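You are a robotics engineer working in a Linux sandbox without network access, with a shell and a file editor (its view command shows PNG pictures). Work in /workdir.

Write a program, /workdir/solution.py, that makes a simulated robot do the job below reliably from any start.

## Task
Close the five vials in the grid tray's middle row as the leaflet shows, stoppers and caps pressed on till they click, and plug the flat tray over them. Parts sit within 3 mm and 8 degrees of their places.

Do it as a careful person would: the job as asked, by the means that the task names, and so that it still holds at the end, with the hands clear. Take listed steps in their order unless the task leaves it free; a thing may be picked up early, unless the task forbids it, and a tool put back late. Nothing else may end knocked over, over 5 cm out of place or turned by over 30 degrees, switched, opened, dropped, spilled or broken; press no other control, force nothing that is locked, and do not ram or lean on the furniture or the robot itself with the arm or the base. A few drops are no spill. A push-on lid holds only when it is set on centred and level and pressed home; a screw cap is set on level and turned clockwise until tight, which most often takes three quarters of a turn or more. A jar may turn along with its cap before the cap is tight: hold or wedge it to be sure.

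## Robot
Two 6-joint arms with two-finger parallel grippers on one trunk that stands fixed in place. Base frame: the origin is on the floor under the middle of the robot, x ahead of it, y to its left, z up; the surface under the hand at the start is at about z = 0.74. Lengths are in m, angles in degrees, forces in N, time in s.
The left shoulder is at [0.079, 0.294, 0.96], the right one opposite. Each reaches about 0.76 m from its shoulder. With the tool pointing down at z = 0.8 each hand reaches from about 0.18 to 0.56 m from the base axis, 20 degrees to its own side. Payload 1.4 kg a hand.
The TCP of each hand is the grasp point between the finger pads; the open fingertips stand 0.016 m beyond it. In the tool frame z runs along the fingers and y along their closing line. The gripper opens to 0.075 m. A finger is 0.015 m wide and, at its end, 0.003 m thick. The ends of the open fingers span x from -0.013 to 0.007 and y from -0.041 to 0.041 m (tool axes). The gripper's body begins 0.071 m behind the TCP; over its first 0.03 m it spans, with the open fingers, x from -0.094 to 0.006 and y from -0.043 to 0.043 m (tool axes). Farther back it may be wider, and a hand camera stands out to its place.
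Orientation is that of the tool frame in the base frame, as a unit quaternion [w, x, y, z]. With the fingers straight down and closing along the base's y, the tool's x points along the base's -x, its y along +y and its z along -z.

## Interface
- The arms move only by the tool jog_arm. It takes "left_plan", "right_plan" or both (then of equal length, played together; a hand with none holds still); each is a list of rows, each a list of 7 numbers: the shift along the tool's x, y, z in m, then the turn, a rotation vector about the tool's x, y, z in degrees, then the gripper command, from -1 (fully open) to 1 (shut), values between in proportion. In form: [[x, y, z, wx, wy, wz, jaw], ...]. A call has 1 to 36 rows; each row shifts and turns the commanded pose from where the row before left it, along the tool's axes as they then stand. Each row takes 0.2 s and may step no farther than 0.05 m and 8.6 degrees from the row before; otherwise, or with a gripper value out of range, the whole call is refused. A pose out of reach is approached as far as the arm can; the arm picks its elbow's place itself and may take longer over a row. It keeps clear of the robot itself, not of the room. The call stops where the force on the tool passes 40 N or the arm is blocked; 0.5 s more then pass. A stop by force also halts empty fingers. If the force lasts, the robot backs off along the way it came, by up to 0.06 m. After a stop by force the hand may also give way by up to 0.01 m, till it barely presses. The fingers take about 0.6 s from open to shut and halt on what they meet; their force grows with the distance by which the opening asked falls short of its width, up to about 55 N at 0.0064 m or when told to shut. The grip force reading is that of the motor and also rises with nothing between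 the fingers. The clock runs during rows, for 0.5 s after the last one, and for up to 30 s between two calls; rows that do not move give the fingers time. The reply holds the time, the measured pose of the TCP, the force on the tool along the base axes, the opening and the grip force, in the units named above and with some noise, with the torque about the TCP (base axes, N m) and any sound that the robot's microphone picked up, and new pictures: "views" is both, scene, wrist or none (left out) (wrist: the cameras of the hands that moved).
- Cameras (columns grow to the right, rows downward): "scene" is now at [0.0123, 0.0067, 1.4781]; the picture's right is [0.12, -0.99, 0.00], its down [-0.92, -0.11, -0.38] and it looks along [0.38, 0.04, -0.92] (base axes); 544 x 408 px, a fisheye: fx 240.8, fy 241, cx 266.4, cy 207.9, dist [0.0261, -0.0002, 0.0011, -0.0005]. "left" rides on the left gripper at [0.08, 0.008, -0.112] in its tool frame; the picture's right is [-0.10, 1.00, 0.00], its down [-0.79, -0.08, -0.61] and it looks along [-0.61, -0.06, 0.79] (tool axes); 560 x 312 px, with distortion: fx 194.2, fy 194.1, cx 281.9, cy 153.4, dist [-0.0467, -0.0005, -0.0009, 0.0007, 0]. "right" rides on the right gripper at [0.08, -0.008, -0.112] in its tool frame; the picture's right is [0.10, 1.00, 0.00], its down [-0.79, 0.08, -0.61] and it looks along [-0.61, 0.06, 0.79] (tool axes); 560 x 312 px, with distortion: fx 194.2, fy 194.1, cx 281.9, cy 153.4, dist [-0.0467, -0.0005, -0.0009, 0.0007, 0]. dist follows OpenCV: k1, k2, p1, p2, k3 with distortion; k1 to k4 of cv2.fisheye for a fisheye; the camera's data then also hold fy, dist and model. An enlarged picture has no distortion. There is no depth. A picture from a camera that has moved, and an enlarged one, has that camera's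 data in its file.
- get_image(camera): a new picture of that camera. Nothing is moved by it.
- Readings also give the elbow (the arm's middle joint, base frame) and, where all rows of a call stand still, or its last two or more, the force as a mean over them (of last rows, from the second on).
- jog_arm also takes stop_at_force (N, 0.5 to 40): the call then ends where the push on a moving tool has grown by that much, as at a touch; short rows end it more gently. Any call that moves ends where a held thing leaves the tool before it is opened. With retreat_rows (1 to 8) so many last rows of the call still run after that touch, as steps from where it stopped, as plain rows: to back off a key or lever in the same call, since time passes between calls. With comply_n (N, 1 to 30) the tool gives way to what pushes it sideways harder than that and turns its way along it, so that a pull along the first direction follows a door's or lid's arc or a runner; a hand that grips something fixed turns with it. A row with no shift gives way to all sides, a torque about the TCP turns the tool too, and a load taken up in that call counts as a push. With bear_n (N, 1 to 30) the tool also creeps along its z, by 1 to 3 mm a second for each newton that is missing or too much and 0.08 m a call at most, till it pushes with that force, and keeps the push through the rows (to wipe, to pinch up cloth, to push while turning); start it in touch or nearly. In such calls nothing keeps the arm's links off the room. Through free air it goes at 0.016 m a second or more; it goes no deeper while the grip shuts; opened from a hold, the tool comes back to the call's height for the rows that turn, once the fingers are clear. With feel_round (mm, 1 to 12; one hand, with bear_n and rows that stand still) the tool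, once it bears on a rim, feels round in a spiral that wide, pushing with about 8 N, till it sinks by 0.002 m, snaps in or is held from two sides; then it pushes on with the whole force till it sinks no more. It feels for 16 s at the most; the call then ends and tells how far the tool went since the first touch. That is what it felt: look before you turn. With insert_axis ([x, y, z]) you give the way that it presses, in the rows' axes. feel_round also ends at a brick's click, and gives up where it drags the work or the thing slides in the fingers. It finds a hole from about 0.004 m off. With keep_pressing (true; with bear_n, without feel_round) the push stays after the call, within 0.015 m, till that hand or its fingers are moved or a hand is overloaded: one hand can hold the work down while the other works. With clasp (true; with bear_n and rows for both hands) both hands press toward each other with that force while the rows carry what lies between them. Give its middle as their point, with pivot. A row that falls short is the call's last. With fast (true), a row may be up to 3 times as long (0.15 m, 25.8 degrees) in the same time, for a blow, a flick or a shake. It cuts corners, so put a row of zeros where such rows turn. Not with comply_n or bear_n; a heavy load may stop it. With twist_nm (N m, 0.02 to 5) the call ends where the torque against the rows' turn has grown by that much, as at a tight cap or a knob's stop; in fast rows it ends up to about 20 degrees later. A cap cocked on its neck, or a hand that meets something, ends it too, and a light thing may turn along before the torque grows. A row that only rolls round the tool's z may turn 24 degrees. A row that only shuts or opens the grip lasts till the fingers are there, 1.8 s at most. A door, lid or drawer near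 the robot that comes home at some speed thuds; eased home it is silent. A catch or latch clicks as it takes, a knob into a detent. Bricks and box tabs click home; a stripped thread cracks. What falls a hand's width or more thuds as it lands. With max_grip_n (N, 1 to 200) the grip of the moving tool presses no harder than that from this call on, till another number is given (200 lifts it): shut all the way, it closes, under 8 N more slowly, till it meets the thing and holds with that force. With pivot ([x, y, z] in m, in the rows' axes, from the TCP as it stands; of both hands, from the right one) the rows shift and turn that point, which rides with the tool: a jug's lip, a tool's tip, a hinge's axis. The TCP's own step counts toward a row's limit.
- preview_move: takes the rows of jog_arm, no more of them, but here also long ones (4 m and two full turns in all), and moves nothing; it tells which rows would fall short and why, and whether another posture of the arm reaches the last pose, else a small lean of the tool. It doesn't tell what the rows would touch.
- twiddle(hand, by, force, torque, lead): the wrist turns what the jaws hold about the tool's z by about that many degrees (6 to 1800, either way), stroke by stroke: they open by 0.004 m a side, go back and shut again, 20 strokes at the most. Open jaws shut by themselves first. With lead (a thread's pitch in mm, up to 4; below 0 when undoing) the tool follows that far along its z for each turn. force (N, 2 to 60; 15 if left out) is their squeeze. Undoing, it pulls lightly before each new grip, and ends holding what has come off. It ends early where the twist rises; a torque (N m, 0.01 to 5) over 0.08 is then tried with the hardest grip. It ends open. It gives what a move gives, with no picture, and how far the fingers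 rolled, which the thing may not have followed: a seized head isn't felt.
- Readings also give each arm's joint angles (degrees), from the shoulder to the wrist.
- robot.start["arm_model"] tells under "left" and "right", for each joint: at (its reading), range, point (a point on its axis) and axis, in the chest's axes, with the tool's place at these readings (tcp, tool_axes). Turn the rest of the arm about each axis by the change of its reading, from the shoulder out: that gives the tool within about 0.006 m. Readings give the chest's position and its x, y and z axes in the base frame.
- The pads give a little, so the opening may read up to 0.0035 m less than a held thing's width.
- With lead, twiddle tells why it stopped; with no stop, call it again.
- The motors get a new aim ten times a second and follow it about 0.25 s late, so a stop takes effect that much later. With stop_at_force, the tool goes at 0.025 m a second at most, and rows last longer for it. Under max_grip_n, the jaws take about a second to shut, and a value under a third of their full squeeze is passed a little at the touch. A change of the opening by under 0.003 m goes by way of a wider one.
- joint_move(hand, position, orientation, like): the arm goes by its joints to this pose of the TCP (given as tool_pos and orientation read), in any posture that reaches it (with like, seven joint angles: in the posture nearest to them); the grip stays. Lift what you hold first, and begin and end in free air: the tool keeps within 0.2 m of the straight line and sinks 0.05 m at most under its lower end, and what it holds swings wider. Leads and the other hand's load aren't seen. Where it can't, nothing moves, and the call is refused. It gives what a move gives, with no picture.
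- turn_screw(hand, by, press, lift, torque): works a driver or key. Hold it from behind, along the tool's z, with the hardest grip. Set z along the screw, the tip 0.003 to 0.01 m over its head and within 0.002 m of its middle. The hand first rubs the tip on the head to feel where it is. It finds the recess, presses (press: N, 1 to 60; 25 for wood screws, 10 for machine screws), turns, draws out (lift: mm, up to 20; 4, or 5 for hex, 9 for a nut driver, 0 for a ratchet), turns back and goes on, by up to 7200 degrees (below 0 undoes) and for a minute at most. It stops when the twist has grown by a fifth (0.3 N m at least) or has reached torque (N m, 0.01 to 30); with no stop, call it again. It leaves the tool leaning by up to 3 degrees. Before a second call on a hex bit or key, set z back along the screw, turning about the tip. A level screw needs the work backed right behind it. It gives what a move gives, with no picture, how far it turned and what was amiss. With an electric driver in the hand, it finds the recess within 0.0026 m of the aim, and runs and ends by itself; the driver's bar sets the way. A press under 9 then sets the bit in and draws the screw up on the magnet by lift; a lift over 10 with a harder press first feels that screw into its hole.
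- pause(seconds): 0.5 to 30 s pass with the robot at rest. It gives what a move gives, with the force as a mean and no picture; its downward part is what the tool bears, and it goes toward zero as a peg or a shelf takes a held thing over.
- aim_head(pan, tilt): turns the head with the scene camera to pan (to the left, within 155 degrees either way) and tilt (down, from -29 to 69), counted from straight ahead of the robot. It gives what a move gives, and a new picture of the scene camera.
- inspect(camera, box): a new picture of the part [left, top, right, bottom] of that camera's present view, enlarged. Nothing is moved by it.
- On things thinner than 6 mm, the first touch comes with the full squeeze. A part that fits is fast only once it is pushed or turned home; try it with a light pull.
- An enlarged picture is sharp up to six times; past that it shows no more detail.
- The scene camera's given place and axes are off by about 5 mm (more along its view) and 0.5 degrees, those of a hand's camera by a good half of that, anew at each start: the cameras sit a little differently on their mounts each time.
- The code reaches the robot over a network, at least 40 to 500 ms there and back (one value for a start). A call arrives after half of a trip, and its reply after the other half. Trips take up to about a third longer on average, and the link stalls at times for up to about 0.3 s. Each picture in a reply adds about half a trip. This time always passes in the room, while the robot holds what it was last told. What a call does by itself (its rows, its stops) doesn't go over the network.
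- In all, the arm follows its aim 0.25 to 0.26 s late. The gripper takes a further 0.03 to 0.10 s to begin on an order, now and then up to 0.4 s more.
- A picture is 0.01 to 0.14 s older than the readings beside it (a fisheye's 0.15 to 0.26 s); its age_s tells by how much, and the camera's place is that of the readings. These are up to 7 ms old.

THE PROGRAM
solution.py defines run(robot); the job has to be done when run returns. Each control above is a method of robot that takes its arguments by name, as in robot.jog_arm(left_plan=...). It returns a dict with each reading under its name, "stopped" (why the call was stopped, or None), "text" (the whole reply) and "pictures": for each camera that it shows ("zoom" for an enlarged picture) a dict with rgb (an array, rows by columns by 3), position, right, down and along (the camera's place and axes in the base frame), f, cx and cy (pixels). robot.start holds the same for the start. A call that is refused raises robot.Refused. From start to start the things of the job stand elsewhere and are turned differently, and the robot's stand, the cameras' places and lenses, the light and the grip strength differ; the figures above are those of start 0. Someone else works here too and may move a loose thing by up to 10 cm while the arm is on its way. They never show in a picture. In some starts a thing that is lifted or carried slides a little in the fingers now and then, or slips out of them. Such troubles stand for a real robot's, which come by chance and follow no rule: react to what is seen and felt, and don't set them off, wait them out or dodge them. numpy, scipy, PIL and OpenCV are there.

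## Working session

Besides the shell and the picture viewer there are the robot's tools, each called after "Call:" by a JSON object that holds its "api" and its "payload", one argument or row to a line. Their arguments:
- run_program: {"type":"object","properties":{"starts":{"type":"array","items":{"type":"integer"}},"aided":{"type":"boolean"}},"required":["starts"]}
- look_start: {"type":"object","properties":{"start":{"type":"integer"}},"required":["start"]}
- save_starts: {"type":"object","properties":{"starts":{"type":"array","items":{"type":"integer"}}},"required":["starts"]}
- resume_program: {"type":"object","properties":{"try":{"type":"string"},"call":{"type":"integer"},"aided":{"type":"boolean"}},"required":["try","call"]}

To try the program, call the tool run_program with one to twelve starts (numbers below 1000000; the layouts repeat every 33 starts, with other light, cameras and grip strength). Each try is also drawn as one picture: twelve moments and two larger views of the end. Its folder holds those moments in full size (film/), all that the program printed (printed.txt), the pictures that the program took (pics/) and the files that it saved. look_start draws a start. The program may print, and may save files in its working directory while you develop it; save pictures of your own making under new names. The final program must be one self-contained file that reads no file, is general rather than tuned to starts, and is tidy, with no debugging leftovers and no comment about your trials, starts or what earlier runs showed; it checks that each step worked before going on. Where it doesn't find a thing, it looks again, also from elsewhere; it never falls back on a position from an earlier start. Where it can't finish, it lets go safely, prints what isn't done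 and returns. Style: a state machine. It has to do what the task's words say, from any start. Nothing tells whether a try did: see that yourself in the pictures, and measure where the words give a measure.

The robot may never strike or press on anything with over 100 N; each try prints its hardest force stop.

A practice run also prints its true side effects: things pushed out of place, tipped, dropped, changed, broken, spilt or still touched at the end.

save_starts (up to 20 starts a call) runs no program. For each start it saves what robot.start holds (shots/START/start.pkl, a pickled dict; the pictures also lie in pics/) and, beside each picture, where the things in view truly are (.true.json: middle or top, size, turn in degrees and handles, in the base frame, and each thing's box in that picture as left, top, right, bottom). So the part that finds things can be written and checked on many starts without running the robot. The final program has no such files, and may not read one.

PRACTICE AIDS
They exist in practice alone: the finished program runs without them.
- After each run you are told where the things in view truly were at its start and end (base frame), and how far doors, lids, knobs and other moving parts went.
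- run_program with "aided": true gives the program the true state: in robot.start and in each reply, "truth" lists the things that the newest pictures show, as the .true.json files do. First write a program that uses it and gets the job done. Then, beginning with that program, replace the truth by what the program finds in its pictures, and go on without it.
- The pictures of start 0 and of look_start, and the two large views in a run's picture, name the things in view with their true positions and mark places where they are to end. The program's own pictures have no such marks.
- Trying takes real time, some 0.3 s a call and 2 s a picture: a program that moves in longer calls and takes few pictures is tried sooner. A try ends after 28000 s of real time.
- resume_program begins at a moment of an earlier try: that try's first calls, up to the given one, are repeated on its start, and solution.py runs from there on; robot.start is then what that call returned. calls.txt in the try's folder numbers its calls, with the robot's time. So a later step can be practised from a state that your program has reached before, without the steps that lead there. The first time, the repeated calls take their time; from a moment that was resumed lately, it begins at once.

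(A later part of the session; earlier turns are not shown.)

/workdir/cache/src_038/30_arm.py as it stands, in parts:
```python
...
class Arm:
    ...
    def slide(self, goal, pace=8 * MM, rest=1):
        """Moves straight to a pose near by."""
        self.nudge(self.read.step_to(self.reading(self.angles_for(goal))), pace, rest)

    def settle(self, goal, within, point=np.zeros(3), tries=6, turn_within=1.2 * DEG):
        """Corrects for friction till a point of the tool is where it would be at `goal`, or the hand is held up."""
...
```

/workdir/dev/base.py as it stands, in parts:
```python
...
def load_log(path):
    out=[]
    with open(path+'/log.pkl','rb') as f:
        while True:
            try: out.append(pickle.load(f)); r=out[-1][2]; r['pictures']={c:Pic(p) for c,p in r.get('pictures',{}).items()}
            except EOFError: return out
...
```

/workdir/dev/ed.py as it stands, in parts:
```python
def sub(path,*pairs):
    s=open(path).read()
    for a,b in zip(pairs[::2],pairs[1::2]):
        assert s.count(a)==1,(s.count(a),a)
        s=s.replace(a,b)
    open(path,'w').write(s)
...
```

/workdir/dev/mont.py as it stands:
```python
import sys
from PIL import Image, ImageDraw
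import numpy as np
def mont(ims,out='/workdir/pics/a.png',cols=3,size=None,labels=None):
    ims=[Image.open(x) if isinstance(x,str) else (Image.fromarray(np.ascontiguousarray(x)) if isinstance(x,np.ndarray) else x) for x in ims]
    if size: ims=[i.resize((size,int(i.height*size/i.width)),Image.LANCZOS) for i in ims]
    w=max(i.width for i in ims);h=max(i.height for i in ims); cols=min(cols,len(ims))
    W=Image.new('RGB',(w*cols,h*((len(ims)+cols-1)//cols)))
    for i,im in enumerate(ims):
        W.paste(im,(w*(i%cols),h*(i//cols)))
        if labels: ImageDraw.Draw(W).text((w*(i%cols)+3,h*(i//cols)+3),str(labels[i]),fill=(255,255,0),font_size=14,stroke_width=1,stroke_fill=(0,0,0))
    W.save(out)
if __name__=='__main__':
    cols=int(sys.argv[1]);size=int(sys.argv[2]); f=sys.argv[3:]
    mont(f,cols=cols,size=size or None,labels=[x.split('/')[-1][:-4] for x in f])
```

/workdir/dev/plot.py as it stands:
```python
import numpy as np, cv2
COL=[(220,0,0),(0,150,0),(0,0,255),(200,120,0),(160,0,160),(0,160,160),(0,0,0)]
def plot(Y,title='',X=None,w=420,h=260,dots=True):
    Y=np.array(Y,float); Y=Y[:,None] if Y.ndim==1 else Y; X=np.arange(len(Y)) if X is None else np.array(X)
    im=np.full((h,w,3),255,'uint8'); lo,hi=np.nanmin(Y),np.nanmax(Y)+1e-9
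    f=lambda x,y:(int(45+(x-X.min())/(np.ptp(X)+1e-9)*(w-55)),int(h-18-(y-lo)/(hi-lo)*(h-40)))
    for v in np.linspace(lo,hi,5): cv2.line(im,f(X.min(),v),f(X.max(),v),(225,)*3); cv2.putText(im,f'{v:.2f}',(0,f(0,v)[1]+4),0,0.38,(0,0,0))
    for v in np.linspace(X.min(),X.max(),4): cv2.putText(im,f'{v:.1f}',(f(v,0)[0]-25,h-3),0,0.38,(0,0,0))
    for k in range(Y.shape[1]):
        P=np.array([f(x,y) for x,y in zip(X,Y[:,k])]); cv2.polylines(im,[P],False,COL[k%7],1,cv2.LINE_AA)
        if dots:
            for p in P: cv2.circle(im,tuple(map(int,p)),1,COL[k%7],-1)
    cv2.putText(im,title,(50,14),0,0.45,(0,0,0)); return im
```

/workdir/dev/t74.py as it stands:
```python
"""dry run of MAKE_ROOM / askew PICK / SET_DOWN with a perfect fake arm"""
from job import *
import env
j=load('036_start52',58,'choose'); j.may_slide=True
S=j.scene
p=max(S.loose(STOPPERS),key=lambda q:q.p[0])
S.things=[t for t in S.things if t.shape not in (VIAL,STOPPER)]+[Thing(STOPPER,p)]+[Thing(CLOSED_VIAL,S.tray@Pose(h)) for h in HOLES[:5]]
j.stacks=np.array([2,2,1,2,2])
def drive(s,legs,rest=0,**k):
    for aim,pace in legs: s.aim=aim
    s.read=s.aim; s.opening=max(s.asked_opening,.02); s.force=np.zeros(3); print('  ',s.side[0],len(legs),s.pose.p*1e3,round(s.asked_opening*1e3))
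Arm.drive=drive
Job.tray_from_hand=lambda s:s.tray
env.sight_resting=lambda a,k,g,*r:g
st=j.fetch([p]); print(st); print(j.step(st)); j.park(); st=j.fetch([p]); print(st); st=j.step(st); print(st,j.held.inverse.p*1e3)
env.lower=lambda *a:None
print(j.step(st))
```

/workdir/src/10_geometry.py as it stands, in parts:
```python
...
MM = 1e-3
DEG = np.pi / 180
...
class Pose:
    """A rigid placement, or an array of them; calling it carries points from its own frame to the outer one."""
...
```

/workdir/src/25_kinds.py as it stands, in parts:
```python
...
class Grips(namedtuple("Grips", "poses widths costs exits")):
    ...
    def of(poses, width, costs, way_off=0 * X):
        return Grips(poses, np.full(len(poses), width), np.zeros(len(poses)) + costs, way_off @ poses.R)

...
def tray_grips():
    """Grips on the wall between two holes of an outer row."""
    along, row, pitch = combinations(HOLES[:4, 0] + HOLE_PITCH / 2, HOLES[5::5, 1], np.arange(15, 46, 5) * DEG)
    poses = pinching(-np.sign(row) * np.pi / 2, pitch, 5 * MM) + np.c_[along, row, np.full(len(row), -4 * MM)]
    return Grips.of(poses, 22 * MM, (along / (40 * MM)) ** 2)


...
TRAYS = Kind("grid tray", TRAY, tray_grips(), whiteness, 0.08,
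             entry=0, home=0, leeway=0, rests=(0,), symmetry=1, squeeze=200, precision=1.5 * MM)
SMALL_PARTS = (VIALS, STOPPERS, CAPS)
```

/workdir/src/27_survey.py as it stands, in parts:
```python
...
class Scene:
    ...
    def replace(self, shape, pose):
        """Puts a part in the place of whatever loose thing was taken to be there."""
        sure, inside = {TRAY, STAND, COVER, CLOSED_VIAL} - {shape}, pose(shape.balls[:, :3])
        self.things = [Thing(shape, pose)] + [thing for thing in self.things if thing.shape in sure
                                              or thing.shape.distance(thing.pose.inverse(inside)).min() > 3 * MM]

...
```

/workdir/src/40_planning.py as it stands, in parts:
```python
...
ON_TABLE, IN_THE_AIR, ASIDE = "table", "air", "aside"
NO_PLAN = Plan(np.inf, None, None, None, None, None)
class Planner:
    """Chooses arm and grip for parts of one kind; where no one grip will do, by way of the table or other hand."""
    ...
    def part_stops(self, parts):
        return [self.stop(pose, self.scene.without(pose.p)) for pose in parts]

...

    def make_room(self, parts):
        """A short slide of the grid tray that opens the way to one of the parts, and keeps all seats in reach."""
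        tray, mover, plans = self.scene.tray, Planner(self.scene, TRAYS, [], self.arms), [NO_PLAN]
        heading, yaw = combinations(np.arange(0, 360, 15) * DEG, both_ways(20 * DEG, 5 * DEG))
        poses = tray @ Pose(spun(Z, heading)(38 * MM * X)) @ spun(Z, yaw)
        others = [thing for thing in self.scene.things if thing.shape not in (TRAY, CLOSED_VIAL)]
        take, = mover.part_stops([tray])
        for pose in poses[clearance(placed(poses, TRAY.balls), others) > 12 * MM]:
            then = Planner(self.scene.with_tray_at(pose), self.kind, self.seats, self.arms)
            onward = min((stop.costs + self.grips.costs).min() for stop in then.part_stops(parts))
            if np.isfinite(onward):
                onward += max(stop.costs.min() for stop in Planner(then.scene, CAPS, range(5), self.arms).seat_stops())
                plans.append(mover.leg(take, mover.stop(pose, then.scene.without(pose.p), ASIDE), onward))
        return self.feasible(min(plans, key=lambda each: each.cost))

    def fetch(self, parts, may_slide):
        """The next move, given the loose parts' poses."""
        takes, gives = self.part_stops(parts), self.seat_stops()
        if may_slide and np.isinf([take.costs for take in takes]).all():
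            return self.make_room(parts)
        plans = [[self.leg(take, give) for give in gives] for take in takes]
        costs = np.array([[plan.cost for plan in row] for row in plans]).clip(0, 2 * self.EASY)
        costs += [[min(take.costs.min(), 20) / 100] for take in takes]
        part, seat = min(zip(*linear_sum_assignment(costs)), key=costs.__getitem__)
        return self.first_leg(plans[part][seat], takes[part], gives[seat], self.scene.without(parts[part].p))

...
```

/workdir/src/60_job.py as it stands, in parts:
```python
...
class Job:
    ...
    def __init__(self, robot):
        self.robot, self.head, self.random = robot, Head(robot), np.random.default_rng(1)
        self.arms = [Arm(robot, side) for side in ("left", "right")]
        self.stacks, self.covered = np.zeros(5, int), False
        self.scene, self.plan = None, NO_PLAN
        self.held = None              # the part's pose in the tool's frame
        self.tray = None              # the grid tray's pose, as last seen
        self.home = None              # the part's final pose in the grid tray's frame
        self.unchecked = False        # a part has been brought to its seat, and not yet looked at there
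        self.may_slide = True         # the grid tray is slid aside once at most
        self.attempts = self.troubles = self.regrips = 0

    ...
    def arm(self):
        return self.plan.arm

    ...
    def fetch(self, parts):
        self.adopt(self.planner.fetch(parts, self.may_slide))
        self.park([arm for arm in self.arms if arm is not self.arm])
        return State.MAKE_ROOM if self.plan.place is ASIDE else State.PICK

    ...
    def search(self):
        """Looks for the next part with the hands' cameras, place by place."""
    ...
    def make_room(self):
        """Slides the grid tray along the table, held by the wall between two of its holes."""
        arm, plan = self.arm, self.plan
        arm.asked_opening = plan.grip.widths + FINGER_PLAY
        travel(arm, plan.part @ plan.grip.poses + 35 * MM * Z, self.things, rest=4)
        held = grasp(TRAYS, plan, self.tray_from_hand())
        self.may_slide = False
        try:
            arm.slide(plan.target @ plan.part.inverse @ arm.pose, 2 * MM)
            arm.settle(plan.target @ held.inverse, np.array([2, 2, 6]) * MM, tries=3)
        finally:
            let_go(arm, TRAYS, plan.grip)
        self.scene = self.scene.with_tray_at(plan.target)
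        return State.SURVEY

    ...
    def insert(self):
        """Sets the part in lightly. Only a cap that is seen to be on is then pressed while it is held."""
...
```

```bash
cd /workdir/dev && export OMP_NUM_THREADS=1 OPENBLAS_NUM_THREADS=1; cat > t75.py <<'EOF'
from env import *
import re
for run in sys.argv[1:]:
    T=open(f'runs/{run}/printed.txt').read(); L=load_log('runs/'+run)
    m=re.search(r'(   plan.*)\n#(\d+) t=\d+ MAKE_ROOM',T); n=int(m[2]); print(run,n,m[1][:150])
    for i in range(n+1,n+32):
        name,k,r=L[i]
        if name=='aim_head': break
        if name=='jog_arm':
            s='left' if 'left_plan' in k else 'right'
            if r[s+'_tool_pos'][2]<.785 or r['stopped']: print('  ',i,len(k[s+'_plan']),np.array(r[s+'_tool_pos'])*1e3,'w %.1f g %.0f'%(r[s+'_gripper_width']*1e3,r[s+'_gripper_force']),np.array(r[s+'_ft_force']).round(),r.get('heard',''),(r['stopped'] or '')[:18])
EOF
python3 t75.py 039_start118 039_start85 039_start151 039_start184; grep -A22 MAKE_ROOM ../runs/039_start118/printed.txt | cut -c1-220
```

```text
039_start118 629    plan right seat aside cost 15.4 part [616.7 -78.2 768. ] tilt 0 slant 45 [-22.   45.    6.9] [ 25.  52.  -2.  -1. -17.  16.] [ 22.  44.  13. -11.  
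   635 2 [579.2 -95.1 782.5] w 36.0 g 0 [-6. -3.  2.]  
   636 4 [578.3 -94.7 773.8] w 36.0 g 0 [-2. -1.  2.]  
   637 2 [578.6 -94.9 771.4] w 36.0 g 0 [-4. -2.  4.]  
   638 3 [580.5 -95.9 772.5] w 21.2 g 61 [-6. -3.  2.]  
   639 28 [ 559.3 -113.3  774.9] w 18.5 g 60 [ 7.  4. -1.]  
   640 3 [ 557.5 -114.7  775.2] w 18.7 g 59 [ 7.  4. -2.]  
   641 2 [ 554.8 -114.   775.2] w 18.7 g 60 [ 5.  3. -2.]  
   642 2 [ 554.3 -114.   775. ] w 18.7 g 60 [ 1.  1. -1.]  
   643 5 [ 551.4 -110.8  774.1] w 35.5 g 0 [-2. -1.  1.]  
039_start85 602    plan right seat aside cost 15.5 part [622.7 -80.4 768. ] tilt 0 slant 45 [-22.   45.    6.9] [ 26.  51.  -2.  -1. -17.  16.] [ 23.  45.  12. -11.  
   608 2 [577.3 -93.4 783.6] w 36.2 g 0 [-4. -2.  3.]  
   609 4 [578.5 -93.9 775.3] w 36.2 g 0 [-2. -2.  4.]  
   610 2 [578.2 -94.4 772.5] w 36.2 g 0 [-0.  0.  3.]  
   611 2 [578.2 -95.  771.6] w 36.2 g 0 [-7. -4.  1.]  
   612 3 [579.5 -94.8 772.7] w 20.7 g 60 [2. 2. 4.]  
   613 28 [579.2 -95.1 781.3] w 0.1 g 43 [-4. -2.  1.]  stopped in row 12 
   614 4 [580.  -95.5 781.9] w 36.2 g 0 [-5. -2.  2.]  
039_start151 635    plan right seat aside cost 15.4 part [622.2 -69.2 768. ] tilt 0 slant 45 [-22.   45.    6.9] [ 25.  52.  -3.  -0. -17.  16.] [ 22.  44.  13. -11.  
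   642 2 [578.1 -96.2 782.6] w 36.3 g 0 [-1. -0.  3.]  
   643 4 [577.4 -95.5 772.7] w 36.3 g 0 [-5. -3.  3.]  
   644 2 [577.9 -96.  771.6] w 36.3 g 0 [-6. -3.  4.]  
   645 3 [581.6 -95.  774. ] w 19.3 g 60 [-9. -4.  4.]  
   646 28 [ 568.  -109.1  781.1] w 0.1 g 45 [-4. -2.  0.]  stopped in row 25 
   647 4 [ 568.2 -109.2  781.4] w 36.0 g 0 [-4. -2.  0.]  
039_start184 613    plan right seat aside cost 15.3 part [621.8 -68.6 768. ] tilt 0 slant 45 [-22.   45.    6.9] [ 25.  52.  -3.  -1. -17.  16.] [ 22.  44.  13. -11.  
   619 2 [578.7 -94.3 783.4] w 36.5 g 0 [1. 0. 2.]  
   620 4 [579.7 -94.5 774.3] w 36.5 g 0 [-0. -1.  3.]  
   621 2 [580.5 -94.5 772.7] w 36.5 g 0 [-8. -3.  3.]  
   622 2 [579.6 -94.3 772.1] w 36.5 g 0 [1. 1. 2.]  
   623 3 [584.1 -94.4 776.5] w 16.9 g 60 [-2. -0.  5.]  
   624 4 [583.7 -92.5 776.7] w 35.9 g 0 [-3. -2.  0.]  
#629 t=1044 MAKE_ROOM stopper [2 2 2 1 2]
    #632 tray [-0.2 -1.5 -1. ] [-0.1  0.3 -0.2] tilt 0.3 0.95 141
#644 t=1099 SURVEY stopper [2 2 2 1 2]
   seen [0, 1, 5, 1] tray [585.7 -88.9 768. ] 102.9
#653 t=1108 CHOOSE stopper [2 2 2 1 2]
   plan left seat table cost 18.0 part [709.3  -2.2 740. ] tilt 0 slant 57 [-8.8 -1.1 23.5] [-23.  81. -51.   2. -15.  37.] [-26.  46.   8.  -2.  18.  -5.]
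#653 t=1108 PICK stopper [2 2 2 1 2]
    #656 any [ 0.5 -2.6 -1.5] [ 0.3  0.1 40. ] tilt 0.3 0.98 118
    #661 resting [-0.3  0.1  0.1] [ 0.  -0.1  0. ] tilt 0.4 0.98 120
#670 t=1175 SET_DOWN stopper [2 2 2 1 2]
    lower (0.5 -0.5 13.0|3) (0.1 -0.0 11.2|2) (-0.0 -0.5 9.3|3) (0.5 -0.0 7.2|3) (0.1 -0.5 5.0|4) (0.3 -0.3 3.4|3) (0.0 0.3 1.2|3) (-0.2 -0.2 -1.1|4) (0.1 1.4 -1.6|7) turn 0.4 w 17.1
#685 t=1198 SURVEY stopper [2 2 2 1 2]
   seen [0, 1, 5, 1] tray [585.7 -88.9 768. ] 102.9
#693 t=1206 CHOOSE stopper [2 2 2 1 2]
   plan left seat 3 cost 0.7 part [536.1 115.4 740. ] tilt 0 slant 40 [-6.6  0.  22.4] [-26.  46.   9.  -0.  21. -31.] [-30.  62. -37.  26. -18.  19.]
#693 t=1206 PICK stopper [2 2 2 1 2]
    #695 any [-1.3  0.  -1.2] [ 0.1  0.4 -0. ] tilt 0.4 0.99 116
    #700 resting [1.2 1.4 0.1] [ 0.1  0.2 -0. ] tilt 0.6 1.0 120
#711 t=1246 CARRY stopper [2 2 2 1 2]
    #713 held [-0.1  0.1  1.8] [-0.   0.2  0.4] tilt 1.1 1.0 77
    #714 tray [-1.7 -1.6 -0.4] [-0.   0.1 -0.4] tilt 0.1 0.97 147
#714 t=1252 ALIGN stopper [2 2 2 1 2]
    #716 held [ 0.2 -0.2 -0.1] [ 0.3  0.2 -0. ] tilt 1.2 1.0 77
```

```bash
cd /workdir && export OMP_NUM_THREADS=1 OPENBLAS_NUM_THREADS=1 && python3 - <<'EOF'
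import sys; sys.path.insert(0,'dev')
from ed import sub,between
sub('src/25_kinds.py','np.arange(15, 46, 5) * DEG)','np.arange(15, 31, 5) * DEG)',
'pitch, 5 * MM) + np.c_[along, row, np.full(len(row), -4 * MM)]','pitch, 13 * MM) + np.c_[along, row, 0 * row]',
'Grips.of(poses, 22 * MM,','Grips.of(poses, 24 * MM,','symmetry=1, squeeze=200','symmetry=1, squeeze=4',
'"""Grips on the wall between two holes of an outer row."""','"""Grips on the wall between two holes of an outer row; a hard squeeze would wedge the fingers out of them."""')
sub('src/40_planning.py','''    def make_room(self, parts):
        """A short slide of the grid tray that opens the way to one of the parts, and keeps all seats in reach."""
        tray, mover, plans = self.scene.tray, Planner(self.scene, TRAYS, [], self.arms), [NO_PLAN]
''','''    def make_room(self, parts, origin):
        """A slide of the grid tray, to a pose near `origin`, that opens the way to a part and keeps the seats in reach."""
        mover, plans = Planner(self.scene, TRAYS, [], self.arms), [NO_PLAN]
'''.replace('that opens the way to a part and keeps the seats in reach','that frees a part and keeps the seats in reach'),
'poses = tray @ Pose(spun','poses = origin @ Pose(spun','mover.part_stops([tray])','mover.part_stops([self.scene.tray])',
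'parts, may_slide):','parts, tray_origin):','if may_slide and np','if np','self.make_room(parts)','self.make_room(parts, tray_origin)')
sub('src/60_job.py','''        self.may_slide = True         # the grid tray is slid aside once at most
''','','''        self.home = None  ''','''        self.origin = None            # its pose before it was first slid aside
        self.home = None  ''','parts, self.may_slide))','parts, self.origin or self.scene.tray))',
'''        self.may_slide = False
''','','''        arm, plan = self.arm, self.plan
''','''        arm, plan = self.arm, self.plan
        self.origin, self.troubles = self.origin or plan.part, self.troubles + 1
''','''            arm.slide(plan.target @ plan.part.inverse @ arm.pose, 2 * MM)
            arm.settle(plan.target @ held.inverse, np.array([2, 2, 6]) * MM, tries=3)
''','''            arm.slide(plan.target @ held.inverse + Z * -2 * MM, 2 * MM)
            arm.settle(plan.target @ held.inverse, 2 * MM, tries=4)
''')
sub('dev/t74.py','j.may_slide=True','j.origin=None','.02)','.024 if j.plan.place is ASIDE else .02)')
EOF
awk 'length>120' src/*.py; dev/build.sh dev/trace.py && python3 dev/smoke.py 031_start43 30 | tail -2; cd dev; python3 t74.py | head -16
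```

```text
[ 0.8 -0.1 -1.8 -2.8 -0.9  0. ] 3.7M	.

State.MAKE_ROOM
   r 34 [578.1 -89.  807.1] 38
   r 1 [578.1 -89.  792.8] 38
   r 1 [578.1 -89.  788.4] 38
   r 1 [578.1 -89.  783.3] 38
   r 1 [578.1 -89.  774.8] 38
   r 1 [578.1 -89.  772.9] 38
   r 0 [578.1 -89.  772.9] 0
   r 1 [547.3 -99.4 770.9] 0
   r 1 [547.3 -99.4 770.9] 38
   r 1 [547.2 -99.5 788.8] 38
State.SURVEY
   r 43 [ 159.9 -550.  1000.1] 38
State.PICK
   l 48 [707.7  13.3 788.1] 33
   l 1 [707.7  13.3 784.6] 33
```

Call:
{"api": "run_program", "payload": {
  "starts": [85,151,184,217,250,283,316,349,122,166],
  "aided": true
}}

```text
start 85: the program ran to its end; ended at 1844 s after 1302 calls; force stops 0; side effects: none; picture: runs/040_start85/film.png
truly, at the start (base frame, m): long white grid tray middle [0.62, -0.07, 0.754], turned -90.0 degrees; powder vial middle [0.691, 0.165, 0.764], turned -35.0 degrees; powder vial middle [0.516, 0.018, 0.764], turned 48.0 degrees; powder vial middle [0.451, 0.186, 0.764], turned 120.0 degrees; powder vial middle [0.583, 0.261, 0.764], turned 135.0 degrees; powder vial middle [0.604, 0.184, 0.764], turned -11.0 degrees; flat white cover tray middle [0.563, -0.419, 0.774], turned 175.0 degrees; long grey stopper middle [0.662, 0.215, 0.746], turned -89.0 degrees; blue vial cap middle [0.443, 0.016, 0.747], turned 71.0 degrees; long grey stopper middle [0.517, -0.1, 0.746], turned 66.0 degrees; blue vial cap middle [0.406, -0.094, 0.747], turned 66.0 degrees; blue vial cap middle [0.437, 0.072, 0.747], turned -12.0 degrees; long grey stopper middle [0.39, -0.173, 0.746], turned -1.0 degrees; blue vial cap middle [0.425, -0.219, 0.747], turned -27.0 degrees; long grey stopper middle [0.499, -0.147, 0.746], turned 178.0 degrees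; blue vial cap middle [0.624, -0.241, 0.747], turned 3.0 degrees
truly, at the end (base frame, m): long white grid tray middle [0.588, -0.072, 0.754], turned -77.0 degrees; powder vial middle [0.579, -0.029, 0.776], turned -12.0 degrees; powder vial middle [0.609, -0.157, 0.776], turned 50.0 degrees; powder vial middle [0.599, -0.115, 0.776], turned 78.0 degrees; powder vial middle [0.589, -0.072, 0.776], turned 148.0 degrees; powder vial middle [0.569, 0.013, 0.776], turned -44.0 degrees; flat white cover tray middle [0.589, -0.072, 0.791], turned -77.0 degrees; blue vial cap middle [0.609, -0.157, 0.8], turned 84.0 degrees; agar dish middle [0.475, -0.525, 0.746], turned 90.0 degrees; agar dish middle [0.475, -0.595, 0.746], turned 90.0 degrees
                                                                                                                                                                                                                                                                                                                                                                                                                                                                                                                                                                                                                                                                                                                                                                                                                                                                                                                                                                                                                                                                                                                                                                                                                                                                                                                                                                                                                                                                                                                                                                                                                                                                                                         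                                                                                                                                                                                                                                                                                                                                                                                                                                                                                                                                                                                                                                                                                                                                              
END; [3 3 3 3 3]; True; {'pick': 18, 'insert': 24, 'press': 5, 'set_down': 2, 'hand_over': 1}; #730 align: ('the stopper does not go home')

start 151: the program ran to its end; ended at 2085 s after 1583 calls; force stops 0; side effects: none; picture: runs/040_start151/film.png
truly, at the start (base frame, m): long white grid tray middle [0.62, -0.07, 0.754], turned -90.0 degrees; powder vial middle [0.691, 0.165, 0.764], turned -35.0 degrees; powder vial middle [0.516, 0.018, 0.764], turned 48.0 degrees; powder vial middle [0.451, 0.186, 0.764], turned 120.0 degrees; powder vial middle [0.583, 0.261, 0.764], turned 135.0 degrees; powder vial middle [0.604, 0.184, 0.764], turned -11.0 degrees; flat white cover tray middle [0.563, -0.419, 0.774], turned 175.0 degrees; long grey stopper middle [0.662, 0.215, 0.746], turned -89.0 degrees; blue vial cap middle [0.443, 0.016, 0.747], turned 71.0 degrees; long grey stopper middle [0.517, -0.1, 0.746], turned 66.0 degrees; blue vial cap middle [0.406, -0.094, 0.747], turned 66.0 degrees; blue vial cap middle [0.437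, 0.072, 0.747], turned -12.0 degrees; long grey stopper middle [0.39, -0.173, 0.746], turned -1.0 degrees; blue vial cap middle [0.425, -0.219, 0.747], turned -27.0 degrees; long grey stopper middle [0.499, -0.147, 0.746], turned 178.0 degrees; blue vial cap middle [0.624, -0.241, 0.747], turned 3.0 degrees
truly, at the end (base frame, m): long white grid tray middle [0.59, -0.083, 0.754], turned -76.0 degrees; powder vial middle [0.58, -0.04, 0.776], turned -14.0 degrees; powder vial middle [0.612, -0.168, 0.776], turned 51.0 degrees; powder vial middle [0.601, -0.125, 0.776], turned 79.0 degrees; powder vial middle [0.591, -0.082, 0.776], turned 143.0 degrees; powder vial middle [0.569, 0.002, 0.776], turned -42.0 degrees; flat white cover tray middle [0.59, -0.083, 0.791], turned -76.0 degrees; blue vial cap middle [0.612, -0.168, 0.8], turned 125.0 degrees; blue vial cap middle [0.601, -0.125, 0.8], turned -43.0 degrees; agar dish middle [0.475, -0.525, 0.746], turned 90.0 degrees; agar dish middle [0.475, -0.595, 0.746], turned 90.0 degrees
                                                                                                                                                                                                                                                                                                                                                                                                                                                                                                                                                                                                                                                                                                                                                                                                                                                                                                                                                                                                                                                                                                                                                                                                                                                                                                                                                                                       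                                                                                                                                                                                                                                                                                                                                                                                                                                                                                                                                                                                                                                                                                                                                                                                                                                                                                                                                                                                                                                                                
END; [3 3 3 3 3]; True; {'pick': 18, 'insert': 34, 'press': 5, 'set_down': 2, 'hand_over': 1}; #669 align: ('the stopper does not go home')

start 184: the program ran to its end; ended at 1465 s after 1195 calls; force stops 0; side effects: none; picture: runs/040_start184/film.png
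truly, at the start (base frame, m): long white grid tray middle [0.62, -0.07, 0.754], turned -90.0 degrees; powder vial middle [0.691, 0.165, 0.764], turned -35.0 degrees; powder vial middle [0.516, 0.018, 0.764], turned 48.0 degrees; powder vial middle [0.451, 0.186, 0.764], turned 120.0 degrees; powder vial middle [0.583, 0.261, 0.764], turned 135.0 degrees; powder vial middle [0.604, 0.184, 0.764], turned -11.0 degrees; flat white cover tray middle [0.563, -0.419, 0.774], turned 175.0 degrees; long grey stopper middle [0.662, 0.215, 0.746], turned -89.0 degrees; blue vial cap middle [0.443, 0.016, 0.747], turned 71.0 degrees; long grey stopper middle [0.517, -0.1, 0.746], turned 66.0 degrees; blue vial cap middle [0.406, -0.094, 0.747], turned 66.0 degrees; blue vial cap middle [0.437, 0.072, 0.747], turned -12.0 degrees; long grey stopper middle [0.39, -0.173, 0.746], turned -1.0 degrees; blue vial cap middle [0.425, -0.219, 0.747], turned -27.0 degrees; long grey stopper middle [0.499, -0.147, 0.746], turned 178.0 degrees; blue vial cap middle [0.624, -0.241, 0.747], turned 3.0 degrees
truly, at the end (base frame, m): long white grid tray middle [0.593, -0.084, 0.754], turned -76.0 degrees; powder vial middle [0.583, -0.042, 0.776], turned -3.0 degrees; powder vial middle [0.615, -0.169, 0.776], turned 51.0 degrees; powder vial middle [0.604, -0.127, 0.776], turned 82.0 degrees; powder vial middle [0.594, -0.084, 0.776], turned 145.0 degrees; powder vial middle [0.573, 0.001, 0.776], turned -43.0 degrees; flat white cover tray middle [0.593, -0.085, 0.791], turned -76.0 degrees; agar dish middle [0.475, -0.525, 0.746], turned 90.0 degrees; agar dish middle [0.475, -0.595, 0.746], turned 90.0 degrees
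                                                                                                                                                                                                                                                                                                                                                                                                                                                                                                                                                                                                                                                                                                                                                                                                                                                                                                                                                                                                                                                                                                                                                                                                                                                                                                                                                                                                                                                                                                                                                                                                                                                                                                                                                                                                                                                                                                                                                                                                                                                                                                                                                                                                                                                                                                                                                                                                                                                                                                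     
END; [3 3 3 3 3]; True; {'pick': 17, 'insert': 23, 'press': 5, 'set_down': 1, 'hand_over': 1}

start 217: the program ran to its end; ended at 1471 s after 1103 calls; force stops 0; side effects: none; picture: runs/040_start217/film.png
truly, at the start (base frame, m): long white grid tray middle [0.62, -0.07, 0.754], turned -90.0 degrees; powder vial middle [0.516, 0.018, 0.764], turned 48.0 degrees; powder vial middle [0.451, 0.186, 0.764], turned 120.0 degrees; powder vial middle [0.583, 0.261, 0.764], turned 135.0 degrees; powder vial middle [0.604, 0.184, 0.764], turned -11.0 degrees; flat white cover tray middle [0.563, -0.419, 0.774], turned 175.0 degrees; long grey stopper middle [0.662, 0.215, 0.746], turned -89.0 degrees; blue vial cap middle [0.443, 0.016, 0.747], turned 71.0 degrees; long grey stopper middle [0.517, -0.1, 0.746], turned 66.0 degrees; blue vial cap middle [0.406, -0.094, 0.747], turned 66.0 degrees; blue vial cap middle [0.437, 0.072, 0.747], turned -12.0 degrees; long grey stopper middle [0.39, -0.173, 0.746], turned -1.0 degrees; blue vial cap middle [0.425, -0.219, 0.747], turned -27.0 degrees; long grey stopper middle [0.499, -0.147, 0.746], turned 178.0 degrees; blue vial cap middle [0.624, -0.241, 0.747], turned 3.0 degrees; agar dish middle [0.475, -0.525, 0.746], turned 90.0 degrees
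truly, at the end (base frame, m): long white grid tray middle [0.59, -0.073, 0.754], turned -77.0 degrees; powder vial middle [0.59, -0.073, 0.776], turned -53.0 degrees; powder vial middle [0.61, -0.159, 0.776], turned 50.0 degrees; powder vial middle [0.6, -0.116, 0.776], turned 54.0 degrees; powder vial middle [0.581, -0.031, 0.776], turned -179.0 degrees; powder vial middle [0.571, 0.012, 0.776], turned -50.0 degrees; flat white cover tray middle [0.59, -0.074, 0.791], turned -77.0 degrees; blue vial cap middle [0.61, -0.159, 0.8], turned 81.0 degrees; agar dish middle [0.475, -0.595, 0.746], turned 90.0 degrees; agar dish middle [0.475, -0.525, 0.746], turned 90.0 degrees
                                                                                                                                                                                                                                                                                                                                                                                                                                                                                                                                                                                                                                                                                                                                                                                                                                                                                                                                                                                                                                                                                                                                                                                                                                                                                                                                                                                                                                                                                                                                                                                                                                                                                                                                                                                 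                                                                                                                                                                                                                                                                                                                                                                                                                                                                                                                                                                                                                                                               
END; [3 3 3 3 3]; True; {'pick': 18, 'insert': 17, 'press': 5, 'set_down': 1, 'hand_over': 1}; #673 pick: ('the stopper is not where it was seen')

start 250: the program ran to its end; ended at 1603 s after 1056 calls; force stops 0; side effects: none; picture: runs/040_start250/film.png
truly, at the start (base frame, m): long white grid tray middle [0.62, -0.07, 0.754], turned -90.0 degrees; powder vial middle [0.691, 0.165, 0.764], turned -35.0 degrees; powder vial middle [0.516, 0.018, 0.764], turned 48.0 degrees; powder vial middle [0.451, 0.186, 0.764], turned 120.0 degrees; powder vial middle [0.583, 0.261, 0.764], turned 135.0 degrees; powder vial middle [0.604, 0.184, 0.764], turned -11.0 degrees; flat white cover tray middle [0.563, -0.419, 0.774], turned 175.0 degrees; long grey stopper middle [0.662, 0.215, 0.746], turned -89.0 degrees; blue vial cap middle [0.443, 0.016, 0.747], turned 71.0 degrees; long grey stopper middle [0.517, -0.1, 0.746], turned 66.0 degrees; blue vial cap middle [0.406, -0.094, 0.747], turned 66.0 degrees; blue vial cap middle [0.437, 0.072, 0.747], turned -12.0 degrees; long grey stopper middle [0.39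, -0.173, 0.746], turned -1.0 degrees; blue vial cap middle [0.425, -0.219, 0.747], turned -27.0 degrees; long grey stopper middle [0.499, -0.147, 0.746], turned 178.0 degrees; blue vial cap middle [0.624, -0.241, 0.747], turned 3.0 degrees
truly, at the end (base frame, m): long white grid tray middle [0.589, -0.08, 0.754], turned -76.0 degrees; powder vial middle [0.579, -0.037, 0.776], turned -12.0 degrees; powder vial middle [0.61, -0.165, 0.776], turned 51.0 degrees; powder vial middle [0.599, -0.122, 0.776], turned 80.0 degrees; powder vial middle [0.589, -0.079, 0.776], turned 145.0 degrees; powder vial middle [0.568, 0.005, 0.776], turned -43.0 degrees; flat white cover tray middle [0.589, -0.08, 0.791], turned -76.0 degrees; blue vial cap middle [0.61, -0.165, 0.8], turned 125.0 degrees; blue vial cap middle [0.599, -0.122, 0.8], turned -43.0 degrees; agar dish middle [0.475, -0.525, 0.746], turned 90.0 degrees; agar dish middle [0.475, -0.595, 0.746], turned 90.0 degrees
                                                                                                                                                                                                                                                                                                                                                                                                                                                                                                                                                                                                                                                                                                                                                                                                                                                                                                                                                                                                                                                                                                                                                                                                                                                                                                                                                                                                                                                            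                                                                                                                                                                                                                                                                                                                                                                                                                                                                                                                                                                                                                                                                                                                                                                                                                                                                                                                                                                                                   
END; [3 3 3 3 3]; True; {'pick': 17, 'insert': 17, 'press': 5, 'hand_over': 1}; #632 pick: ('the stopper is not where it was seen')

start 283: the program ran to its end; ended at 1712 s after 1088 calls; force stops 0; side effects: none; picture: runs/040_start283/film.png
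truly, at the start (base frame, m): long white grid tray middle [0.62, -0.07, 0.754], turned -90.0 degrees; powder vial middle [0.691, 0.165, 0.764], turned -35.0 degrees; powder vial middle [0.516, 0.018, 0.764], turned 48.0 degrees; powder vial middle [0.451, 0.186, 0.764], turned 120.0 degrees; powder vial middle [0.583, 0.261, 0.764], turned 135.0 degrees; powder vial middle [0.604, 0.184, 0.764], turned -11.0 degrees; flat white cover tray middle [0.563, -0.419, 0.774], turned 175.0 degrees; long grey stopper middle [0.662, 0.215, 0.746], turned -89.0 degrees; blue vial cap middle [0.443, 0.016, 0.747], turned 71.0 degrees; long grey stopper middle [0.517, -0.1, 0.746], turned 66.0 degrees; blue vial cap middle [0.406, -0.094, 0.747], turned 66.0 degrees; blue vial cap middle [0.437, 0.072, 0.747], turned -12.0 degrees; long grey stopper middle [0.39, -0.173, 0.746], turned -1.0 degrees; blue vial cap middle [0.425, -0.219, 0.747], turned -27.0 degrees; long grey stopper middle [0.499, -0.147, 0.746], turned 178.0 degrees; blue vial cap middle [0.624, -0.241, 0.747], turned 3.0 degrees
truly, at the end (base frame, m): long white grid tray middle [0.592, -0.081, 0.754], turned -77.0 degrees; powder vial middle [0.582, -0.039, 0.776], turned -13.0 degrees; powder vial middle [0.612, -0.167, 0.776], turned 48.0 degrees; powder vial middle [0.602, -0.124, 0.776], turned 85.0 degrees; powder vial middle [0.592, -0.081, 0.776], turned 147.0 degrees; powder vial middle [0.572, 0.004, 0.776], turned -44.0 degrees; flat white cover tray middle [0.592, -0.082, 0.791], turned -77.0 degrees; blue vial cap middle [0.582, -0.039, 0.8], turned 80.0 degrees; blue vial cap middle [0.572, 0.004, 0.8], turned 12.0 degrees; agar dish middle [0.475, -0.525, 0.746], turned 90.0 degrees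; agar dish middle [0.475, -0.595, 0.746], turned 90.0 degrees
                                                                                                                                                                                                                                                                                                                                                                                                                                                                                                                                                                                                                                                                                                                                                                                                                                                                                                                                                                                                                                                                                                                                                                                                                                                                                                                                                                                                                                                                                                                                                                                                                                                                                                                                                                                                                                                                                                                                                                                                                                                                                                                                                                                                                                                                                                                                                                                                                                 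                                                                    
END; [3 3 3 3 3]; True; {'pick': 17, 'insert': 17, 'press': 5, 'set_down': 1, 'hand_over': 1}

start 316: the program ran to its end; ended at 1457 s after 1079 calls; force stops 0; side effects: none; picture: runs/040_start316/film.png
truly, at the start (base frame, m): long white grid tray middle [0.62, -0.07, 0.754], turned -90.0 degrees; powder vial middle [0.691, 0.165, 0.764], turned -35.0 degrees; powder vial middle [0.516, 0.018, 0.764], turned 48.0 degrees; powder vial middle [0.451, 0.186, 0.764], turned 120.0 degrees; powder vial middle [0.583, 0.261, 0.764], turned 135.0 degrees; powder vial middle [0.604, 0.184, 0.764], turned -11.0 degrees; flat white cover tray middle [0.563, -0.419, 0.774], turned 175.0 degrees; long grey stopper middle [0.662, 0.215, 0.746], turned -89.0 degrees; blue vial cap middle [0.443, 0.016, 0.747], turned 71.0 degrees; long grey stopper middle [0.517, -0.1, 0.746], turned 66.0 degrees; blue vial cap middle [0.406, -0.094, 0.747], turned 66.0 degrees; blue vial cap middle [0.437, 0.072, 0.747], turned -12.0 degrees; long grey stopper middle [0.39, -0.173, 0.746], turned -1.0 degrees; blue vial cap middle [0.425, -0.219, 0.747], turned -27.0 degrees; long grey stopper middle [0.499, -0.147, 0.746], turned 178.0 degrees; blue vial cap middle [0.624, -0.241, 0.747], turned 3.0 degrees
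truly, at the end (base frame, m): long white grid tray middle [0.586, -0.072, 0.754], turned -77.0 degrees; powder vial middle [0.576, -0.029, 0.776], turned -12.0 degrees; powder vial middle [0.607, -0.157, 0.776], turned 56.0 degrees; powder vial middle [0.597, -0.114, 0.776], turned 77.0 degrees; powder vial middle [0.587, -0.071, 0.776], turned 147.0 degrees; powder vial middle [0.566, 0.014, 0.776], turned -43.0 degrees; flat white cover tray middle [0.586, -0.072, 0.791], turned -77.0 degrees; blue vial cap middle [0.607, -0.157, 0.8], turned 86.0 degrees; agar dish middle [0.475, -0.525, 0.746], turned 90.0 degrees; agar dish middle [0.475, -0.595, 0.746], turned 90.0 degrees
                                                                                                                                                                                                                                                                                                                                                                                                                                                                                                                                                                                                                                                                                                                                                                                                                                                                                                                                                                                                                                                                                                                                                                                                                                                                                                                                                                                                                                                                                                                                                                                                                                                                                                                                                                           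                                                                                                                                                                                                                                                                                                                                                                                                                                                                                                                                                                                                                                                                                                                          
END; [3 3 3 3 3]; True; {'pick': 17, 'insert': 17, 'press': 5, 'set_down': 1, 'hand_over': 1}

start 349: the program ran to its end; ended at 1692 s after 1123 calls; force stops 0; side effects: none; picture: runs/040_start349/film.png
truly, at the start (base frame, m): long white grid tray middle [0.62, -0.07, 0.754], turned -90.0 degrees; powder vial middle [0.691, 0.165, 0.764], turned -35.0 degrees; powder vial middle [0.516, 0.018, 0.764], turned 48.0 degrees; powder vial middle [0.451, 0.186, 0.764], turned 120.0 degrees; powder vial middle [0.583, 0.261, 0.764], turned 135.0 degrees; powder vial middle [0.604, 0.184, 0.764], turned -11.0 degrees; flat white cover tray middle [0.563, -0.419, 0.774], turned 175.0 degrees; blue vial cap middle [0.443, 0.016, 0.747], turned 71.0 degrees; long grey stopper middle [0.517, -0.1, 0.746], turned 66.0 degrees; blue vial cap middle [0.406, -0.094, 0.747], turned 66.0 degrees; blue vial cap middle [0.437, 0.072, 0.747], turned -12.0 degrees; long grey stopper middle [0.39, -0.173, 0.746], turned -1.0 degrees; blue vial cap middle [0.425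, -0.219, 0.747], turned -27.0 degrees; long grey stopper middle [0.499, -0.147, 0.746], turned 178.0 degrees; blue vial cap middle [0.624, -0.241, 0.747], turned 3.0 degrees
truly, at the end (base frame, m): long white grid tray middle [0.591, -0.012, 0.754], turned -72.0 degrees; powder vial middle [0.578, 0.03, 0.776], turned 1.0 degrees; powder vial middle [0.619, -0.095, 0.776], turned 54.0 degrees; powder vial middle [0.605, -0.053, 0.776], turned 84.0 degrees; powder vial middle [0.592, -0.012, 0.776], turned 154.0 degrees; powder vial middle [0.564, 0.072, 0.776], turned 30.0 degrees; flat white cover tray middle [0.591, -0.012, 0.791], turned -72.0 degrees; blue vial cap middle [0.619, -0.095, 0.8], turned 105.0 degrees; agar dish middle [0.475, -0.525, 0.746], turned 90.0 degrees; agar dish middle [0.475, -0.595, 0.746], turned 90.0 degrees
                                                                                                                                                                                                                                                                                                                                                                                                                                                                                                                                                                                                                                                                                                                                                                                                                                                                                                                                                                                                                                                                                                                                                                                                                                                                                                                                                                                                                                                                                                                                                                                                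                                                                                                                                                                                                                                                                                                                                                                                                                                                                                                                                                                                                                                                       
END; [3 3 3 3 3]; True; {'pick': 18, 'insert': 16, 'press': 5, 'set_down': 1, 'hand_over': 1}; #47 calibrate: ("the right hand's views of the grid tray do not agree"); #1055 pick: ('the right arm stopped short (stopped in row 6 (right hand): the held thing left the tool;; #1058 survey: ('the cover has slipped out of the fingers')

start 122: the program ran to its end; ended at 1682 s after 1030 calls; force stops 0; side effects: none; picture: runs/040_start122/film.png
truly, at the start (base frame, m): long white grid tray middle [0.55, 0.023, 0.754], turned -84.0 degrees; powder vial middle [0.506, 0.249, 0.764], turned 147.0 degrees; powder vial middle [0.337, 0.278, 0.764], turned -95.0 degrees; powder vial middle [0.427, -0.007, 0.764], turned -115.0 degrees; powder vial middle [0.482, 0.354, 0.764], turned -48.0 degrees; powder vial middle [0.388, 0.255, 0.764], turned -152.0 degrees; flat white cover tray middle [0.655, -0.271, 0.778], turned 158.0 degrees; long grey stopper middle [0.442, 0.134, 0.746], turned -123.0 degrees; blue vial cap middle [0.662, -0.046, 0.747], turned 134.0 degrees; long grey stopper middle [0.429, 0.086, 0.746],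 turned 160.0 degrees; blue vial cap middle [0.351, 0.007, 0.747], turned 73.0 degrees; long grey stopper middle [0.665, 0.133, 0.746], turned 22.0 degrees; blue vial cap middle [0.462, -0.325, 0.747], turned 162.0 degrees; long grey stopper middle [0.478, -0.157, 0.746], turned 36.0 degrees; blue vial cap middle [0.379, 0.054, 0.747], turned -99.0 degrees; long grey stopper middle [0.361, 0.145, 0.746], turned 98.0 degrees
truly, at the end (base frame, m): long white grid tray middle [0.5, 0.026, 0.754], turned -100.0 degrees; powder vial middle [0.508, 0.069, 0.776], turned 56.0 degrees; powder vial middle [0.493, -0.017, 0.776], turned -176.0 degrees; powder vial middle [0.485, -0.06, 0.776], turned -179.0 degrees; powder vial middle [0.5, 0.026, 0.776], turned -27.0 degrees; powder vial middle [0.515, 0.112, 0.776], turned -142.0 degrees; flat white cover tray middle [0.5, 0.026, 0.791], turned -100.0 degrees; blue vial cap middle [0.493, -0.017, 0.8], turned -129.0 degrees; blue vial cap middle [0.515, 0.112, 0.8], turned 104.0 degrees; long grey stopper middle [0.493, -0.017, 0.798], turned -22.0 degrees; blue vial cap middle [0.485, -0.06, 0.8], turned -88.0 degrees; blue vial cap middle [0.5, 0.026, 0.8], turned 161.0 degrees; blue vial cap middle [0.508, 0.069, 0.8], turned -7.0 degrees; agar dish middle [0.425, -0.495, 0.746], turned 90.0 degrees; agar dish middle [0.425, -0.425, 0.746], turned 90.0 degrees; agar dish middle [0.5, -0.53, 0.746], turned 90.0 degrees
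                                                                                                                                                                                                                                                                                                                                                                                                                                                                                                                                                                                                                                                                                                                                                                                                                                                                                                                                                                                                                                                                                                                                                                                                                                                                                                                                                                                                                                                                                                                                                                                                                                                                                                                                                                                                                                                                                                                                                                                                                                                                                                                                                                                                                                                                                                                                                                                               
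END; [3 3 3 3 3]; True; {'pick': 18, 'insert': 17, 'press': 5, 'search': 1, 'set_down': 1}; #59 pick: ('the vial is not where it was seen'); #905 carry: ('the grid tray is not where it was seen')

start 166: the program ran to its end; ended at 1543 s after 1079 calls; force stops 0; side effects: none; picture: runs/040_start166/film.png
truly, at the start (base frame, m): long white grid tray middle [0.569, -0.024, 0.754], turned -90.0 degrees; powder vial middle [0.621, 0.235, 0.764], turned -11.0 degrees; powder vial middle [0.395, 0.147, 0.764], turned -109.0 degrees; powder vial middle [0.654, 0.302, 0.764], turned 175.0 degrees; powder vial middle [0.421, -0.058, 0.764], turned 81.0 degrees; powder vial middle [0.438, 0.307, 0.764], turned 167.0 degrees; flat white cover tray middle [0.637, -0.34, 0.767], turned -166.0 degrees; long grey stopper middle [0.458, 0.005, 0.746], turned 61.0 degrees; blue vial cap middle [0.45, -0.127, 0.747], turned 97.0 degrees; long grey stopper middle [0.47, 0.182, 0.746], turned -36.0 degrees; blue vial cap middle [0.707, -0.218, 0.747], turned 100.0 degrees; long grey stopper middle [0.369, 0.013, 0.746], turned 157.0 degrees; blue vial cap middle [0.443, 0.057, 0.747], turned -70.0 degrees; long grey stopper middle [0.475, -0.065, 0.746], turned -121.0 degrees; blue vial cap middle [0.439, -0.175, 0.747], turned -164.0 degrees; long grey stopper middle [0.577, 0.167, 0.746], turned -154.0 degrees
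truly, at the end (base frame, m): long white grid tray middle [0.572, -0.025, 0.754], turned -89.0 degrees; powder vial middle [0.572, -0.024, 0.776], turned -32.0 degrees; powder vial middle [0.573, -0.068, 0.776], turned -147.0 degrees; powder vial middle [0.572, 0.018, 0.776], turned 170.0 degrees; powder vial middle [0.573, -0.113, 0.776], turned 7.0 degrees; powder vial middle [0.571, 0.063, 0.776], turned 70.0 degrees; flat white cover tray middle [0.572, -0.025, 0.791], turned -89.0 degrees; blue vial cap middle [0.572, 0.018, 0.8], turned 77.0 degrees; blue vial cap middle [0.573, -0.113, 0.8], turned 133.0 degrees; blue vial cap middle [0.572, -0.024, 0.8], turned -19.0 degrees; blue vial cap middle [0.573, -0.068, 0.8], turned -173.0 degrees; blue vial cap middle [0.571, 0.063, 0.8], turned 96.0 degrees; agar dish middle [0.425, -0.545, 0.746], turned 90.0 degrees; agar dish middle [0.425, -0.475, 0.746], turned 90.0 degrees; agar dish middle [0.5, -0.58, 0.746], turned 90.0 degrees; agar dish middle [0.5, -0.51, 0.746], turned 90.0 degrees
                                                                                                                                                                                                                                                                                                                                                                                                                                                                                                                                                                                                                                                                                                                                                                                                                                                                                                                                                                                                                                                                                                                                                                                                                                                                                                                                                                                    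                                                                                                                                                                                                                                                                                                                                                                                                                                                                                                                                                                                                                                                                                                                                                                                                                                                                                                                                                                                                              
END; [3 3 3 3 3]; True; {'pick': 19, 'insert': 16, 'press': 5, 'search': 1, 'set_down': 2}; #60 pick: ('the vial is not where it was seen'); #1005 align: ('the left arm cannot reach that far')
```

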